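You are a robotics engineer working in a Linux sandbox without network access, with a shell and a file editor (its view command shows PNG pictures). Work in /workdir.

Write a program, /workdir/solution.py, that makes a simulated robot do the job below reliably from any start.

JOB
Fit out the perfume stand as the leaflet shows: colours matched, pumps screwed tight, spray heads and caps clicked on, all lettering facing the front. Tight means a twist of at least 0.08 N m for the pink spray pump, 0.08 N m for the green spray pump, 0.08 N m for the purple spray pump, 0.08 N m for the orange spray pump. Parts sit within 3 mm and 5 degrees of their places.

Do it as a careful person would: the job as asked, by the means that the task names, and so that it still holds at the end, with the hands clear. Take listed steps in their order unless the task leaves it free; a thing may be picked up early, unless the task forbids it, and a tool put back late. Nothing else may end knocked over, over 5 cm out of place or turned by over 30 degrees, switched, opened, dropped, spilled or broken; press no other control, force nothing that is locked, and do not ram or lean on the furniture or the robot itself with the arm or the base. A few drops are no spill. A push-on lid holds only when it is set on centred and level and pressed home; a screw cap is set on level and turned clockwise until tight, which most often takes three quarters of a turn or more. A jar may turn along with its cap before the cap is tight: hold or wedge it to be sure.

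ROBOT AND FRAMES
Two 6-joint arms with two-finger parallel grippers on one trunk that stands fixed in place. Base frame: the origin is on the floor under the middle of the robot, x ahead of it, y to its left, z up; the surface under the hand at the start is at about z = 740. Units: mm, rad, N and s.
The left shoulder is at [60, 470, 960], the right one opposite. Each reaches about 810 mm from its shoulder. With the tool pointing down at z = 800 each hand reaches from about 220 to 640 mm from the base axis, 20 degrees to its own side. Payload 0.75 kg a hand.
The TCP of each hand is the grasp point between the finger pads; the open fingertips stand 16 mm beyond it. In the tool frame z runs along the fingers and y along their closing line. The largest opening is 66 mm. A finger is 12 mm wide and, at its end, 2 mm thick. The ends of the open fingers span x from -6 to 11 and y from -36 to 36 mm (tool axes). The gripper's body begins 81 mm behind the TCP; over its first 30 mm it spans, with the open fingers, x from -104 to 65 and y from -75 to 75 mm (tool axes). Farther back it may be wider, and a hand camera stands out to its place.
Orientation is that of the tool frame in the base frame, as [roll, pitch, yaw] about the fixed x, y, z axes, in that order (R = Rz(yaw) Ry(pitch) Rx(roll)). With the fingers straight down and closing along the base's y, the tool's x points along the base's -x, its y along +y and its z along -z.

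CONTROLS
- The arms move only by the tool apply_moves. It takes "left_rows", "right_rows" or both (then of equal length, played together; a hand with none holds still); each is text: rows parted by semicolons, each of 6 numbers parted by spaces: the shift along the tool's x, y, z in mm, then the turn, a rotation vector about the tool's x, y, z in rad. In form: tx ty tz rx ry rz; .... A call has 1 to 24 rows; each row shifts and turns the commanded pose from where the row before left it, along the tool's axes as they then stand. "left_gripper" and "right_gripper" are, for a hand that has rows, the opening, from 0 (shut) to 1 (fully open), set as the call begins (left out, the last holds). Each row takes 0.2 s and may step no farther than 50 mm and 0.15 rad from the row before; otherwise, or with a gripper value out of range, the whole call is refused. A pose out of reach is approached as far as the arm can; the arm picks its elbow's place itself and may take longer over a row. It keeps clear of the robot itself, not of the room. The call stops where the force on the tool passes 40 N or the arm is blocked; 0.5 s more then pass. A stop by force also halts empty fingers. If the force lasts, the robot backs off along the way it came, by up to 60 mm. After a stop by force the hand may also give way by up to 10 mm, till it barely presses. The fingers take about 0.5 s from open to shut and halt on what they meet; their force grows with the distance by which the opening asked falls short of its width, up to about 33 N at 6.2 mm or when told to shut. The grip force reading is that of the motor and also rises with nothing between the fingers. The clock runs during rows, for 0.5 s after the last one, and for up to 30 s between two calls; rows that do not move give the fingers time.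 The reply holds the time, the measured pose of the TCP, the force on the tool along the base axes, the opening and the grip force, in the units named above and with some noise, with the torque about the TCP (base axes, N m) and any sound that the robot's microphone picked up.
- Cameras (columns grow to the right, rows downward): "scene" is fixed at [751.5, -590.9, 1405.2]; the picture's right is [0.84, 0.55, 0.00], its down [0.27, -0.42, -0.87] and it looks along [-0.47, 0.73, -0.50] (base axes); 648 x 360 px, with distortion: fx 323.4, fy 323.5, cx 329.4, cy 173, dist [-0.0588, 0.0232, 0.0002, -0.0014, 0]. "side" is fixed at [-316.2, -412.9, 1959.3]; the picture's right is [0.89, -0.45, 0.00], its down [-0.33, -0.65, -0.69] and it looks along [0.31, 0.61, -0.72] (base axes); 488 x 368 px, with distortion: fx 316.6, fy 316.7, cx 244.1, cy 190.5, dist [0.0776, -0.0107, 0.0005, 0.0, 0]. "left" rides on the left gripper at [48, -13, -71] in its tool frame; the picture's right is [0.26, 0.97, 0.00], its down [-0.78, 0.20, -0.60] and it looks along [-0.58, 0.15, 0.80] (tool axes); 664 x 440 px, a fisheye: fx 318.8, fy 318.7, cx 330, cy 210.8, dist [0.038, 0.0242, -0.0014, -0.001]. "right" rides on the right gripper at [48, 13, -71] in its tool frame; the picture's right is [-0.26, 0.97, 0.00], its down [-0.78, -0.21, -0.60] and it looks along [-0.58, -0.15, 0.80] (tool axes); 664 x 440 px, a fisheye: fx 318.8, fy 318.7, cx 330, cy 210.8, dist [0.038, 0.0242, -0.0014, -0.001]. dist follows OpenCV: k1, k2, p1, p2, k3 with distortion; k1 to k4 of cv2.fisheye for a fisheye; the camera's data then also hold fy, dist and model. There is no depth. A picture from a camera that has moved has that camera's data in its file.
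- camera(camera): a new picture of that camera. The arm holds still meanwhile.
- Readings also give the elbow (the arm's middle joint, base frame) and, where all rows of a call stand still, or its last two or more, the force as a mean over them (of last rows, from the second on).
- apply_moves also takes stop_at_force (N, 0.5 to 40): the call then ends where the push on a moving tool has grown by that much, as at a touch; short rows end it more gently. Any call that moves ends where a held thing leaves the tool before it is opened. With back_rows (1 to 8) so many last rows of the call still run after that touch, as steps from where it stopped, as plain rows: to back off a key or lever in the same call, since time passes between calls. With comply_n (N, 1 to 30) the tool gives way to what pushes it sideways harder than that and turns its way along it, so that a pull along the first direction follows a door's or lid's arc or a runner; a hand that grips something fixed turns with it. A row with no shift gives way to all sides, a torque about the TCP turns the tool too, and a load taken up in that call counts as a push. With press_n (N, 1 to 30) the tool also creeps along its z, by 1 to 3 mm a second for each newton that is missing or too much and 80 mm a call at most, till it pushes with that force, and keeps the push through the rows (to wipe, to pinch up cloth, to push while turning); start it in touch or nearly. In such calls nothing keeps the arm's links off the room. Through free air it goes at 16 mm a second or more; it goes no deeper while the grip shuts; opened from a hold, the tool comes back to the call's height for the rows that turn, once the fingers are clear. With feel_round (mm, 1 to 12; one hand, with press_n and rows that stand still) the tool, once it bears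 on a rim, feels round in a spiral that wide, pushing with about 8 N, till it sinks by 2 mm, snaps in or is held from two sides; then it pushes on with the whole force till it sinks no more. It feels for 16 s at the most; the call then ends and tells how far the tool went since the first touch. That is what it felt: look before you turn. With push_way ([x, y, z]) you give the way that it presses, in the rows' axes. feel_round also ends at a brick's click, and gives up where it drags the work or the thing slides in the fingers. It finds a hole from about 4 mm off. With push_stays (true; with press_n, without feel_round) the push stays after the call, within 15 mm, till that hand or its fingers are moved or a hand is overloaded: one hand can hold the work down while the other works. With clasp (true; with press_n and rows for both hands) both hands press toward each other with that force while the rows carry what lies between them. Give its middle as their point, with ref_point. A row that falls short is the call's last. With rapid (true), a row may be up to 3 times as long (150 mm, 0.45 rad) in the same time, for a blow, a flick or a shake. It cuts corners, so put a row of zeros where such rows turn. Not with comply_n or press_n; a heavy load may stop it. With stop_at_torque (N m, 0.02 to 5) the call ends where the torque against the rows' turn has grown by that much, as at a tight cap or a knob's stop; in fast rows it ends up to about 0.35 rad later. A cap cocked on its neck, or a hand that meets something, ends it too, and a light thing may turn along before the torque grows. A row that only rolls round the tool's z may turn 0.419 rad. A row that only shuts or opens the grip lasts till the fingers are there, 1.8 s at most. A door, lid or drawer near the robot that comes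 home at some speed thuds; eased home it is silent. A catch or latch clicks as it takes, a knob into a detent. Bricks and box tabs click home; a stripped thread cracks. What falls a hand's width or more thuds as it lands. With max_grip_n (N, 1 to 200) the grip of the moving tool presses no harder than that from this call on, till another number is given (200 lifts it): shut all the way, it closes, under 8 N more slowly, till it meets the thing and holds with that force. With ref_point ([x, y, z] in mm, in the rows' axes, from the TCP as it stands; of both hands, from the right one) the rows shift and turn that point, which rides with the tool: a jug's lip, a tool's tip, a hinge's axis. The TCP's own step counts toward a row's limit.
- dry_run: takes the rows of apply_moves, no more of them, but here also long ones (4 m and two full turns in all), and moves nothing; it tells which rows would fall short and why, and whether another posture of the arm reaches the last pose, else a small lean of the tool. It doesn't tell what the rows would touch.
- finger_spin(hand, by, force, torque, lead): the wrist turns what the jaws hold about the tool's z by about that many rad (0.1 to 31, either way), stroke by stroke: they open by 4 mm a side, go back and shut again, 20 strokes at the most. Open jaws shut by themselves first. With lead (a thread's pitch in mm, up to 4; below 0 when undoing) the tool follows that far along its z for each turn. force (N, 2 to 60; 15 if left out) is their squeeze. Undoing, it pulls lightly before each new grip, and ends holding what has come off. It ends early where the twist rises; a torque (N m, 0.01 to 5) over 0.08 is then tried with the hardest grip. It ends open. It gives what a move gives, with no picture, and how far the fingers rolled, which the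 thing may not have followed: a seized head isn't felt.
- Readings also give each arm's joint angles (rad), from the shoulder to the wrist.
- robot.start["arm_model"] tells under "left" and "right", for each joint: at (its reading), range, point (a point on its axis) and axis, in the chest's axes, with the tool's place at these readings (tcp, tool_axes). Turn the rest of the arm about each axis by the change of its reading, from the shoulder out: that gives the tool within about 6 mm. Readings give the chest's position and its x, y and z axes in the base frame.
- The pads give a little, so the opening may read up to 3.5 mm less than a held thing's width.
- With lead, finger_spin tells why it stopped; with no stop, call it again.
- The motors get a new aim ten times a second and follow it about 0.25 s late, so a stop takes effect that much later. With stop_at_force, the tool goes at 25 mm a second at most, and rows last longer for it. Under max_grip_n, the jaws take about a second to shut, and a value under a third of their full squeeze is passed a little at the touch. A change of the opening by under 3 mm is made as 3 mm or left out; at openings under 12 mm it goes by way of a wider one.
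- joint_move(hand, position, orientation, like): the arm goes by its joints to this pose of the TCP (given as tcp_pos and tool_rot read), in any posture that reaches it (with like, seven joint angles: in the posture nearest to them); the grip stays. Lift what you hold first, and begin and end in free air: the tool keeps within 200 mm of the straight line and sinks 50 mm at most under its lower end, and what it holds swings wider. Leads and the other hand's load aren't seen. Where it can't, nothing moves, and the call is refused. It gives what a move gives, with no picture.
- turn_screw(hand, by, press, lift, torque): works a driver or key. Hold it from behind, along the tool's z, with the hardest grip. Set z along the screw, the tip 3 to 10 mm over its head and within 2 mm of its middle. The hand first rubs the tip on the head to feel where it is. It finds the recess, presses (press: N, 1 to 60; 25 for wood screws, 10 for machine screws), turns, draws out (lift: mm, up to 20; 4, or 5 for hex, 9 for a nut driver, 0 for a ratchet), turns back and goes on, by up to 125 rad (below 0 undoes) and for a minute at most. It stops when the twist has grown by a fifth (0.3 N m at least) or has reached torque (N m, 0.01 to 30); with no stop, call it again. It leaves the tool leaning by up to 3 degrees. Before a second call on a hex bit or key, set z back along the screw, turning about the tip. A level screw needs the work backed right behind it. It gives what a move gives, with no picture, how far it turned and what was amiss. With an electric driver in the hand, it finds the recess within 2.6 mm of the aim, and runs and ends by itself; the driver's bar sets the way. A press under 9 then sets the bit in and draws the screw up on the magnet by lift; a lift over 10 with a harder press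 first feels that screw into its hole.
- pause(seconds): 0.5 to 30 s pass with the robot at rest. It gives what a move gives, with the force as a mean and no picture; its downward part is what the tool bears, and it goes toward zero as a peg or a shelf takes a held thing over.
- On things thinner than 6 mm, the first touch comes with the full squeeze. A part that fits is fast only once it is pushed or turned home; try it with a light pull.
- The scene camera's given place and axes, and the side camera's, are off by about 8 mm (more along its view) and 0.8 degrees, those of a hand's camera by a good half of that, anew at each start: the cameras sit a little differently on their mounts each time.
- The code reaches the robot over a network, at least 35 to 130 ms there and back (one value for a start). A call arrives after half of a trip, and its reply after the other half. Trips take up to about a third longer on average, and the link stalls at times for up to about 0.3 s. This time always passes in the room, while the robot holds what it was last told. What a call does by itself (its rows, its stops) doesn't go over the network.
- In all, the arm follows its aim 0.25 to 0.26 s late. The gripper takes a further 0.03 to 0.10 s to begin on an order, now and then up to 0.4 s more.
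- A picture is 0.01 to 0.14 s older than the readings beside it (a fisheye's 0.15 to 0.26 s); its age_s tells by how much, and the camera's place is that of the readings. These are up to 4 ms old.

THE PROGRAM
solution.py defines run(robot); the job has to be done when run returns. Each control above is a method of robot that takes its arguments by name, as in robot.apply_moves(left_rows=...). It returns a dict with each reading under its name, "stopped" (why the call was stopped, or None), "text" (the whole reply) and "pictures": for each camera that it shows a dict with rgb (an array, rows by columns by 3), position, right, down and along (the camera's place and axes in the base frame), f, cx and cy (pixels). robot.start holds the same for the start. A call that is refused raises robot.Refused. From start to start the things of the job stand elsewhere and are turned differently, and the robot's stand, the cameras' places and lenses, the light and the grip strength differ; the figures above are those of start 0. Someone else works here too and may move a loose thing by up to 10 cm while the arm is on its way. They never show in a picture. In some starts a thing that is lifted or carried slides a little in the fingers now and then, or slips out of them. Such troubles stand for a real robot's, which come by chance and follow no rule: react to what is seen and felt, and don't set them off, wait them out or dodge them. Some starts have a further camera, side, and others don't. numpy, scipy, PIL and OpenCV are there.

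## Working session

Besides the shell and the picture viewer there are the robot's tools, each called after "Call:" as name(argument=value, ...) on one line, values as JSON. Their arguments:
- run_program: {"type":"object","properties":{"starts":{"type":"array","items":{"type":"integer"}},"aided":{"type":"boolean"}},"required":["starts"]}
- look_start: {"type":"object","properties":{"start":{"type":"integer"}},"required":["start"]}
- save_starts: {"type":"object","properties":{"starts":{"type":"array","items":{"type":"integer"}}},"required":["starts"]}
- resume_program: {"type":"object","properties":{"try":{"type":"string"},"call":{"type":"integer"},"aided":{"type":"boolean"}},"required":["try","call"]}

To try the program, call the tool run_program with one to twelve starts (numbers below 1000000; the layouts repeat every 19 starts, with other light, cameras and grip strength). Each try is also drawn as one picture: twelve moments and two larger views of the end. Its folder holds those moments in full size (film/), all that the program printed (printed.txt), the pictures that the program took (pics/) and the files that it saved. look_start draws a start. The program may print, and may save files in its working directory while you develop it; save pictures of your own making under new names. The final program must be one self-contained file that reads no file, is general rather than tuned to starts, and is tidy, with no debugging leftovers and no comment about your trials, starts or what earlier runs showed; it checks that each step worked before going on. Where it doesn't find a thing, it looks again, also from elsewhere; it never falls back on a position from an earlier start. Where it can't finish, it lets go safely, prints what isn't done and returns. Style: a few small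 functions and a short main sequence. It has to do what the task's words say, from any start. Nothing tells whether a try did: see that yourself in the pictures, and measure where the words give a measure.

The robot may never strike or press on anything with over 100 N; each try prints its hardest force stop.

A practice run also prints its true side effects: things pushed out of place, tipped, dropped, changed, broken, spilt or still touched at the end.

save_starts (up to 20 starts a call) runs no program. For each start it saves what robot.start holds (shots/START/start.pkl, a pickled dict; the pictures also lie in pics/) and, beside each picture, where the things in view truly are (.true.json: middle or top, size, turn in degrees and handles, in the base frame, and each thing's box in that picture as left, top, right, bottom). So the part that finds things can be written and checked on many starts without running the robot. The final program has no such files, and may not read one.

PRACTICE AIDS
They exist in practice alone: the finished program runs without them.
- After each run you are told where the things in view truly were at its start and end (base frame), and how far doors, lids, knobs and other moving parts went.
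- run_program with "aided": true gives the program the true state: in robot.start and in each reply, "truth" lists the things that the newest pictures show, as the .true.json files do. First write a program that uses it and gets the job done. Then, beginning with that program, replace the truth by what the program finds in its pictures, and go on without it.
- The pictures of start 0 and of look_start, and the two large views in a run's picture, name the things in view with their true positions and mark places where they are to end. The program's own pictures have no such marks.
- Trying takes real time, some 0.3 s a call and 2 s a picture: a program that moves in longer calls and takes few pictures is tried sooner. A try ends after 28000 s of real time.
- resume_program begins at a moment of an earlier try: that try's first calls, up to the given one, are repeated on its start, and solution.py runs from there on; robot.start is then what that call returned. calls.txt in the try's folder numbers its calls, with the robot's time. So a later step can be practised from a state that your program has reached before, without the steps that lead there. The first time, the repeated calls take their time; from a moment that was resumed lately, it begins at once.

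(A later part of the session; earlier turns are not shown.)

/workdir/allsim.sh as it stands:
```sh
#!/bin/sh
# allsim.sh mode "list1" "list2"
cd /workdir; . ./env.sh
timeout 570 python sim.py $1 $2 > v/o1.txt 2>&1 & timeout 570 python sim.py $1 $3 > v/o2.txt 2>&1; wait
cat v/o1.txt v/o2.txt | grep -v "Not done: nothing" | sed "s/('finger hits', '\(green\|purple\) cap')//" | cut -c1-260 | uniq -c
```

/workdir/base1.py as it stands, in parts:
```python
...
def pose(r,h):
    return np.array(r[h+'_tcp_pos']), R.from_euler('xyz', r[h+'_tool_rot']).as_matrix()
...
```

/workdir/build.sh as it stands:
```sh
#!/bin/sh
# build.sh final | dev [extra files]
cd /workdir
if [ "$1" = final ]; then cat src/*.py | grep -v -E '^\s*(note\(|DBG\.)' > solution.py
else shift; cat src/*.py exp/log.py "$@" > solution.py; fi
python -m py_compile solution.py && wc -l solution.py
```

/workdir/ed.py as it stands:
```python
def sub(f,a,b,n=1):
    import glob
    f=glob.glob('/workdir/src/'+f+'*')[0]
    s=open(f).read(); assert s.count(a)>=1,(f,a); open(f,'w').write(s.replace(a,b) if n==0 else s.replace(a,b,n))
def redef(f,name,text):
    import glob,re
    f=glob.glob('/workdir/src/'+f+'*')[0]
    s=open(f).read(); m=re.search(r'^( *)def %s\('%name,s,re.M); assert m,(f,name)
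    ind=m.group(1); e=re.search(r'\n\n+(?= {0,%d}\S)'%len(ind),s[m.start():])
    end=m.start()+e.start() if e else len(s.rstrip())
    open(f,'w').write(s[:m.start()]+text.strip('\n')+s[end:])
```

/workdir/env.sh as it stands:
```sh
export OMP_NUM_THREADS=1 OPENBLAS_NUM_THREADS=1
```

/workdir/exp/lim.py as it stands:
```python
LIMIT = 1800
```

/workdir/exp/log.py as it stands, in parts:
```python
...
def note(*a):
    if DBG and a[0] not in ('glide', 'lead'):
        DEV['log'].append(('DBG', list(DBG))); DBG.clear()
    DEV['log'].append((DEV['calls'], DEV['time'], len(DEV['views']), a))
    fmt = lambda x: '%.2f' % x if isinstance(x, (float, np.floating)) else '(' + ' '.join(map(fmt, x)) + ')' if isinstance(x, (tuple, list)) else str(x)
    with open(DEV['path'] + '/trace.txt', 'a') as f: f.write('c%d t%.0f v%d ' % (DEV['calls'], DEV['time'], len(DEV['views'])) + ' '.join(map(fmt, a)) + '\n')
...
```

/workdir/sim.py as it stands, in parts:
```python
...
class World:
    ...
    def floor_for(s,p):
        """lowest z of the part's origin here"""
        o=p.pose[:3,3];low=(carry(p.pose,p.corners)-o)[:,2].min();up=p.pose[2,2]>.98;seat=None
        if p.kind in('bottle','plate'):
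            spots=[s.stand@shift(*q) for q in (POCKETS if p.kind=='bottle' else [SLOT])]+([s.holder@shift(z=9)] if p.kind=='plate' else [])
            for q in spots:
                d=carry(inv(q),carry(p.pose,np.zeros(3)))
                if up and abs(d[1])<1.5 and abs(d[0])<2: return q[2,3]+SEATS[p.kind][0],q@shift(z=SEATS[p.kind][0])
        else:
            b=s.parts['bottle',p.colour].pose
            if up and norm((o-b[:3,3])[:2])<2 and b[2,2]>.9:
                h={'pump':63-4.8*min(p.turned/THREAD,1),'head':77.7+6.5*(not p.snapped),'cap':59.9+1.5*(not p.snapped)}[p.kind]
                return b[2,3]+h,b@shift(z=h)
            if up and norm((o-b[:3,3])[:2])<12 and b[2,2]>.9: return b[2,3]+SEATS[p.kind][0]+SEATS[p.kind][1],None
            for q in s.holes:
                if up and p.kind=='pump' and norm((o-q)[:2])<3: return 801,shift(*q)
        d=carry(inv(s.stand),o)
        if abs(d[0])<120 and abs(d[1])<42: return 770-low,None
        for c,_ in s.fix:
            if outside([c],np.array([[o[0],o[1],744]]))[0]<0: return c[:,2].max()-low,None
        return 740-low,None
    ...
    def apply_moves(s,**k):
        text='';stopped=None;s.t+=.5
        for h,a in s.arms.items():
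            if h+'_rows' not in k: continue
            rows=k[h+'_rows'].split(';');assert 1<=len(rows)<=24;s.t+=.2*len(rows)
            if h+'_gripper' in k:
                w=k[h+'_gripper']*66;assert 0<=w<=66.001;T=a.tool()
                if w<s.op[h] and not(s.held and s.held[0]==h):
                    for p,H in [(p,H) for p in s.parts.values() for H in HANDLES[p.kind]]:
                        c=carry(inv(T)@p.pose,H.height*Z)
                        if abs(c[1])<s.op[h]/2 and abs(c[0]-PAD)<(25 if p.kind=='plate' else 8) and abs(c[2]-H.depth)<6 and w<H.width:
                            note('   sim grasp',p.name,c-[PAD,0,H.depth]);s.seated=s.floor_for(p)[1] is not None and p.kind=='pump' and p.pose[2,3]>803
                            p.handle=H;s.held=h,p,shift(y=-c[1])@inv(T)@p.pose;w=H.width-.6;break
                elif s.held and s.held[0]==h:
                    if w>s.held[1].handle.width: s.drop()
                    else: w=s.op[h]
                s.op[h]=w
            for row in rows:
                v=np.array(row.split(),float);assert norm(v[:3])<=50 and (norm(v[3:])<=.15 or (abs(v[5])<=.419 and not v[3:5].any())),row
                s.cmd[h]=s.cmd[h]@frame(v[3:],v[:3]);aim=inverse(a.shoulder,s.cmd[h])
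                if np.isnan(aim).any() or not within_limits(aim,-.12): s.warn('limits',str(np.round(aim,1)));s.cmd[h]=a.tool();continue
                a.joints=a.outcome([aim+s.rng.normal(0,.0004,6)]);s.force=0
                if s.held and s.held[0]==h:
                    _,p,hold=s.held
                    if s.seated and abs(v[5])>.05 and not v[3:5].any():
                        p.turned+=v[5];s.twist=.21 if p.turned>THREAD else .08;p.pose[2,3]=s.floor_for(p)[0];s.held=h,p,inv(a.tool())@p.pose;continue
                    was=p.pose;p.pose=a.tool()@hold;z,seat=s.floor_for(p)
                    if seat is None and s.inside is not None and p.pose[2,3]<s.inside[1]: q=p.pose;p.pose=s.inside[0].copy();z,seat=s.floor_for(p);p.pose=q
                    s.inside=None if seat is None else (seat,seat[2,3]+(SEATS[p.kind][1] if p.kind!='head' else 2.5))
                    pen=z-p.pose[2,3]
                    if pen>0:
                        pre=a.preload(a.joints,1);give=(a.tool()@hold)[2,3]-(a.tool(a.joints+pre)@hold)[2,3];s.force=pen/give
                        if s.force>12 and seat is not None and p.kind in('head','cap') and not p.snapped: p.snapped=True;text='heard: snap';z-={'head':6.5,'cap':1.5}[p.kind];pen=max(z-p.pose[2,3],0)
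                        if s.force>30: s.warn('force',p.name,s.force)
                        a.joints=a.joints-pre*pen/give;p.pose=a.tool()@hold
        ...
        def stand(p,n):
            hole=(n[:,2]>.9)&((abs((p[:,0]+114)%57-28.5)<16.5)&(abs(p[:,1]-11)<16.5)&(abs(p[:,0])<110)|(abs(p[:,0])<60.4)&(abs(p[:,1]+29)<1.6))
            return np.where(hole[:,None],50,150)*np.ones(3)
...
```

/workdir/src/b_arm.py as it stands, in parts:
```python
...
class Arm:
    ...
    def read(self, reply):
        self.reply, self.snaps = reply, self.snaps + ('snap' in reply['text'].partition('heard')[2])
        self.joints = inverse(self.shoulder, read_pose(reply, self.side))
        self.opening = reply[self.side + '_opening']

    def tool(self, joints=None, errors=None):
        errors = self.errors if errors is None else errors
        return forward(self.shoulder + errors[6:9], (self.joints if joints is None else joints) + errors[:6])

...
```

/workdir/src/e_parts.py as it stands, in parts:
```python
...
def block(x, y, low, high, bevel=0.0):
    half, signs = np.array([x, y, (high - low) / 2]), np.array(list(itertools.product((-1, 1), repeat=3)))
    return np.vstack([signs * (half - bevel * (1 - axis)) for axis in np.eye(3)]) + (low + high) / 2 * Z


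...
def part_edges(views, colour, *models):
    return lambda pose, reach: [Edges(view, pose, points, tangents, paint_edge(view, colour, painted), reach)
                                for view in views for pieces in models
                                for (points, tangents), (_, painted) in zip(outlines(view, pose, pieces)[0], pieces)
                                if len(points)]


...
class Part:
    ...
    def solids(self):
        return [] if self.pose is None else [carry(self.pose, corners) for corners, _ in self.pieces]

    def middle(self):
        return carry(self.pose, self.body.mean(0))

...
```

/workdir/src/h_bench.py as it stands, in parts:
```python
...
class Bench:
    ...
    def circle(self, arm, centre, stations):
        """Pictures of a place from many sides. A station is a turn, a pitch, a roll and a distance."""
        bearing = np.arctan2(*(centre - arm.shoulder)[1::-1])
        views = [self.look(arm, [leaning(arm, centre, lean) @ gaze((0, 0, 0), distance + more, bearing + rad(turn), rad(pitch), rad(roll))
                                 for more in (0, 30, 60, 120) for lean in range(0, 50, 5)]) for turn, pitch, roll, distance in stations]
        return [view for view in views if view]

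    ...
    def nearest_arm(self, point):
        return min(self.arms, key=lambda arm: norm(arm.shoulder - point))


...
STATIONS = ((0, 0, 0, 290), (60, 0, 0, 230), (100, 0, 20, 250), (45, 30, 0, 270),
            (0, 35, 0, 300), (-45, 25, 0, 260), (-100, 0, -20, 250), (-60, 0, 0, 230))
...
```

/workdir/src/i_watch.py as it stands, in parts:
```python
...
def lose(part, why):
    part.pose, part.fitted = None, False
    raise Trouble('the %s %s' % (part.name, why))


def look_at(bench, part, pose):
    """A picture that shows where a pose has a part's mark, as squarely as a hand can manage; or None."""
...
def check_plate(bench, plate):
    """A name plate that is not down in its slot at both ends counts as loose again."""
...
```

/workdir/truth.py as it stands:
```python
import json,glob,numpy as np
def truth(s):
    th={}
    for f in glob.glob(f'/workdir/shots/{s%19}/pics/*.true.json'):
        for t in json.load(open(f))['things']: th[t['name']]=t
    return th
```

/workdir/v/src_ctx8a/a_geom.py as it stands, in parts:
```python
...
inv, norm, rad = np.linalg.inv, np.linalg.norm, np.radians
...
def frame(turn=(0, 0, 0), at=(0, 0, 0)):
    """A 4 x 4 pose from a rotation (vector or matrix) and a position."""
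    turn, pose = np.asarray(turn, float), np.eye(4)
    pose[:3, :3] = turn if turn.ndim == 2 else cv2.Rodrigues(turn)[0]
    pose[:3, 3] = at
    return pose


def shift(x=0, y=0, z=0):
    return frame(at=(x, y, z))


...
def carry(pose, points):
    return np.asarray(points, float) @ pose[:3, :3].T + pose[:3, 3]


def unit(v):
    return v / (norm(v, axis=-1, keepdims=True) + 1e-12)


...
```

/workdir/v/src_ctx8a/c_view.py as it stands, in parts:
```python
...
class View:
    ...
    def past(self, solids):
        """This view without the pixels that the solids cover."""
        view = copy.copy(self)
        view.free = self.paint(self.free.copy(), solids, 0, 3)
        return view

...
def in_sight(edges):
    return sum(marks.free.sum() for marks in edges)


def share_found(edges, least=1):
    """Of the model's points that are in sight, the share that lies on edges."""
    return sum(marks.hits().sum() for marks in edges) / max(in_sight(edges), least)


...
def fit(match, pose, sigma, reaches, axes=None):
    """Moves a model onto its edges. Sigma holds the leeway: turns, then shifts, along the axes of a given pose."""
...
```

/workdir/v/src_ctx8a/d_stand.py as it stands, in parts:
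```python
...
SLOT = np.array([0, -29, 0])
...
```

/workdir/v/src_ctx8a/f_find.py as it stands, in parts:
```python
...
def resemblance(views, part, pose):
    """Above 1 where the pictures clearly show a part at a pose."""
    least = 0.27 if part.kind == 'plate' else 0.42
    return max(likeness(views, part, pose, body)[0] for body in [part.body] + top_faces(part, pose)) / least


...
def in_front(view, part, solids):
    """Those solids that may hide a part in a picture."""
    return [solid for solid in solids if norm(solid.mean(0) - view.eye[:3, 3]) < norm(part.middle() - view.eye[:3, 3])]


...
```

View /workdir/v/a.png

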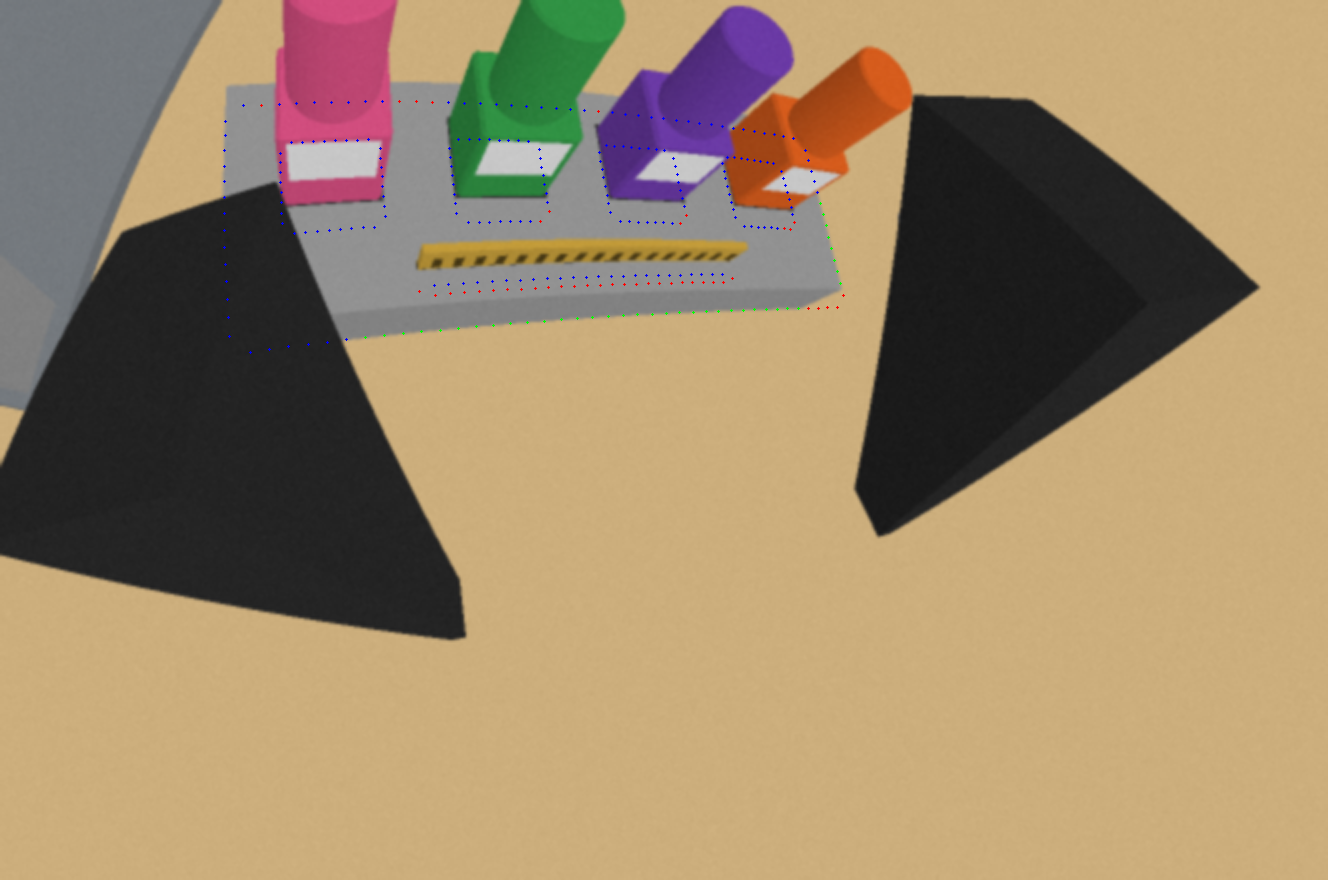

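```bash
cd /workdir && . ./env.sh && cat > e3.py <<'EOF'
from ed import *
redef('i_','check_plate','''def check_plate(bench, plate):
    """A name plate that is not down in its slot at both ends counts as loose again."""
    view = look_at(bench, plate, plate.pose)
    views = [view] if view else bench.circle(bench.nearest_arm(plate.middle()), plate.middle(), STATIONS[1::2])
    clear = [view.past(in_front(view, plate, bench.solids(plate))) for view in views]
    tries = [frame(tilt * Y, 60 * abs(tilt) * Z) for tilt in (0, 0.075, -0.075)]
    shapes = [[(np.vstack([block(60, 1.5, 9, 10), carry(tilt, block(60, 1.5, 21, 22))]), True)] for tilt in tries]
    fits = [fit(part_edges(clear, plate.colour, shape), plate.pose, [0.002, 0.002, 0.005, 2, 1.5, 0.7], (8, 4, 2)) for shape in shapes]
    shares = np.array([share_found(edges, 40) for _, edges, _ in fits])
    note('plate', len(views), shares, [f[0][:3, 3] - plate.pose[:3, 3] for f in fits], in_sight(fits[0][1]), resemblance(clear, plate, fits[0][0]))
    if shares.max() < 0.2:
        lose(plate, 'is not in its slot')
    if shares.max() > shares[0] + 0.12:
        plate.pose, plate.fitted = plate.pose @ tries[shares.argmax()], False
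''')
EOF
python e3.py; timeout 570 python t53.py | cut -c1-200
```

```text
0 [(1, [1.0, 0.64, 0.59], True, [-92.0, -108.0, 194.0]), (1, [0.65, 1.0, 0.58], False, [-92.0, -108.0, 194.0])]
1 [(1, [1.0, 0.62, 0.64], True, [127.0, -145.0, 134.0]), (1, [0.6, 1.0, 0.61], False, [126.0, -145.0, 134.0])]
2 [(1, [1.0, 0.64, 0.59], True, [-140.0, -128.0, 194.0]), (1, [0.64, 1.0, 0.59], False, [-139.0, -128.0, 194.0])]
3 [(1, [1.0, 0.56, 0.56], True, [-8.0, -101.0, 134.0]), (1, [0.57, 1.0, 0.52], False, [-8.0, -100.0, 133.0])]
4 [(1, [1.0, 0.53, 0.57], True, [60.0, -135.0, 134.0]), (1, [0.58, 1.0, 0.53], False, [60.0, -135.0, 134.0])]
5 [(1, [1.0, 0.64, 0.63], True, [15.0, -200.0, 134.0]), (1, [0.59, 1.0, 0.53], False, [15.0, -200.0, 134.0])]
6 [(1, [1.0, 0.62, 0.61], True, [-8.0, -151.0, 134.0]), (1, [0.63, 1.0, 0.58], False, [-8.0, -150.0, 134.0])]
7 [(1, [1.0, 0.65, 0.63], True, [-21.0, -200.0, 134.0]), (1, [0.6, 1.0, 0.53], False, [-21.0, -200.0, 134.0])]
8 [(1, [1.0, 0.6, 0.66], True, [41.0, -196.0, 134.0]), (1, [0.58, 1.0, 0.55], False, [41.0, -195.0, 134.0])]
9 [(1, [1.0, 0.62, 0.66], True, [24.0, -199.0, 134.0]), (1, [0.6, 0.99, 0.54], False, [23.0, -199.0, 134.0])]
10 [(1, [1.0, 0.57, 0.56], True, [-20.0, -150.0, 134.0]), (1, [0.59, 1.0, 0.54], False, [-21.0, -148.0, 135.0])]
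11 [(1, [1.0, 0.59, 0.64], True, [21.0, -97.0, 135.0]), (1, [0.62, 1.0, 0.58], False, [21.0, -97.0, 134.0])]
12 [(1, [1.0, 0.63, 0.66], True, [38.0, -197.0, 134.0]), (1, [0.58, 1.0, 0.54], False, [39.0, -196.0, 134.0])]
13 [(1, [1.0, 0.62, 0.61], True, [4.0, -150.0, 134.0]), (1, [0.63, 1.0, 0.58], False, [4.0, -151.0, 134.0])]
14 [(1, [1.0, 0.57, 0.55], True, [-23.0, -149.0, 134.0]), (1, [0.59, 1.0, 0.54], False, [-23.0, -149.0, 134.0])]
15 [(1, [1.0, 0.58, 0.54], True, [31.0, -147.0, 133.0]), (1, [0.59, 1.0, 0.53], False, [31.0, -147.0, 134.0])]
16 [(1, [1.0, 0.56, 0.57], True, [53.0, -139.0, 134.0]), (1, [0.58, 1.0, 0.52], False, [52.0, -138.0, 134.0])]
17 [(1, [1.0, 0.62, 0.69], True, [13.0, -100.0, 134.0]), (1, [0.64, 1.0, 0.61], False, [14.0, -99.0, 133.0])]
18 [(1, [1.0, 0.57, 0.65], True, [62.0, -189.0, 134.0]), (1, [0.59, 1.0, 0.52], False, [62.0, -189.0, 134.0])]
1 1.0 742.2589975685637 751.8925584134855
-1 -1.0 742.2589975685637 751.8925584134855
```

```bash
cd /workdir && . ./env.sh && python - <<'EOF'
s=open('sim.py').read()
s=s.replace("(25 if p.kind=='plate' else 8)","(48 if p.kind=='plate' else 8)")
s=s.replace("c=carry(inv(T)@p.pose,H.height*Z)\n","c=carry(inv(T)@p.pose,H.height*Z)\n                        if p.kind=='plate': c=min((carry(inv(T)@p.pose,(a_,0,H.height)) for a_ in(40,-40)),key=norm)\n")
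s=s.replace("if up and abs(d[1])<1.5 and abs(d[0])<2:","if up and abs(d[1])<(1.5 if p.kind=='bottle' else 2.5) and abs(d[0])<(2 if p.kind=='bottle' else 8):")
s=s.replace("""                    was=p.pose;p.pose=a.tool()@hold;""","""                    if p.kind=='plate':
                        p.pose=a.tool()@hold;c=carry(p.pose,p.corners);low=c[c[:,2].argmin()];g=carry(a.tool(),12.3*Z)
                        q=min((s.stand@shift(*SLOT),s.holder@shift(z=9)),key=lambda q:norm(q[:3,3]-low));d=carry(inv(q),low)
                        s.slot=abs(d[0])<70 and (abs(d[1])<2 or getattr(s,'slot',0) and d[2]<0);fl=q[2,3]-9*s.slot
                        if low[2]<fl and norm(d)<90 and abs(p.pose[2,0])>.02:
                            p.pose=frame((fl-low[2])/100*unit(np.cross(low-g,Z)),g)@shift(*-g)@p.pose;s.held=h,p,inv(a.tool())@p.pose
                        s.twist=np.sign(v[5])*(.2 if s.slot and d[2]<-1 else .03);continue
                    was=p.pose;p.pose=a.tool()@hold;""")
open('sim.py','w').write(s)
EOF
./allsim.sh q "0 9" "2 10"
```

```text
      1 0 calls 580 views 113 sim s 874 cpu 33 BAD [] WARN {}
      1 9 calls 690 views 129 sim s 1019 cpu 47 BAD [] WARN {}
      1 2 calls 648 views 120 sim s 961 cpu 44 BAD [('gold plate', array([-2.9,  2.6,  9.5]))] WARN {('finger hits', 'orange cap'), }
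      1 10 calls 608 views 119 sim s 891 cpu 37 BAD [] WARN set()
```

```bash
cd /workdir && grep -n "TRANSFER gold" v/sim2/trace.txt; sed -n '/TRANSFER gold/,$p' v/sim2/trace.txt | cut -c1-200 | head -60
```

```text
412:c613 t904 v114 TRANSFER gold plate left lean [30. 19.] True [527.28  54.69 753.71]
c613 t904 v114 TRANSFER gold plate left lean [30. 19.] True [527.28  54.69 753.71]
c617 t909 v116 locate gold plate [-0.62 -0.1   0.16] [-0.01  0.1  -0.02] 3.03
c619 t911 v116 lead [-1.06  1.36 16.93]
c620 t912 v116 glide [ 2.23 -5.72 -7.29] [-0.19  0.16 -0.21]
c621 t913 v116 glide [ 2.08  0.62 -7.73] [ 0.07 -0.03  0.49]
c621 t913 v116    sim grasp gold plate [-0.1  -0.04  0.25]
c622 t915 v116 grip 2.40 0
c628 t927 v118 stand [-0.07 -0.07  0.03] [-0.   -0.02  0.  ] 0.88 110
c631 t930 v119 lead [ 1.71 -0.64 16.68]
c632 t931 v119 glide [-4.69 -0.3  -7.21] [0.47 0.2  0.12]
c633 t932 v119 glide [ -2.11   0.9  -11.1 ] [-0.33 -0.01 -0.2 ]
c634 t935 v119 wagged [-0.08 -1.23 15.21]
c637 t939 v119 twists (0.20 -0.20 0.20)
c638 t939 v119 glide [-0.74 -4.06 -4.28] [ 0.06  0.32 -0.17]
c639 t940 v119 glide [ -1.79   4.74 -11.86] [-0.13 -0.44  0.05]
c640 t942 v119 push 3 -5.40 (0 0 0) 2
c641 t943 v119 !!SIM finger hits purple cap -4.90
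c641 t943 v119 !!SIM finger hits orange cap -5.52
c646 t955 v120 plate 1 [0.54 0.52 0.55] ([-2.69 -2.5   0.32] [-2.67 -2.36  0.36] [-2.6  -1.53  0.38]) 99 1.16
c648 t961 v120 END cpu 44.38 ()
```

```bash
cd /workdir && . ./env.sh && rm -rf v/src_ctx9a && cp -r src v/src_ctx9a && ./build.sh dev exp/lim.py
```

```text
1842 solution.py
```

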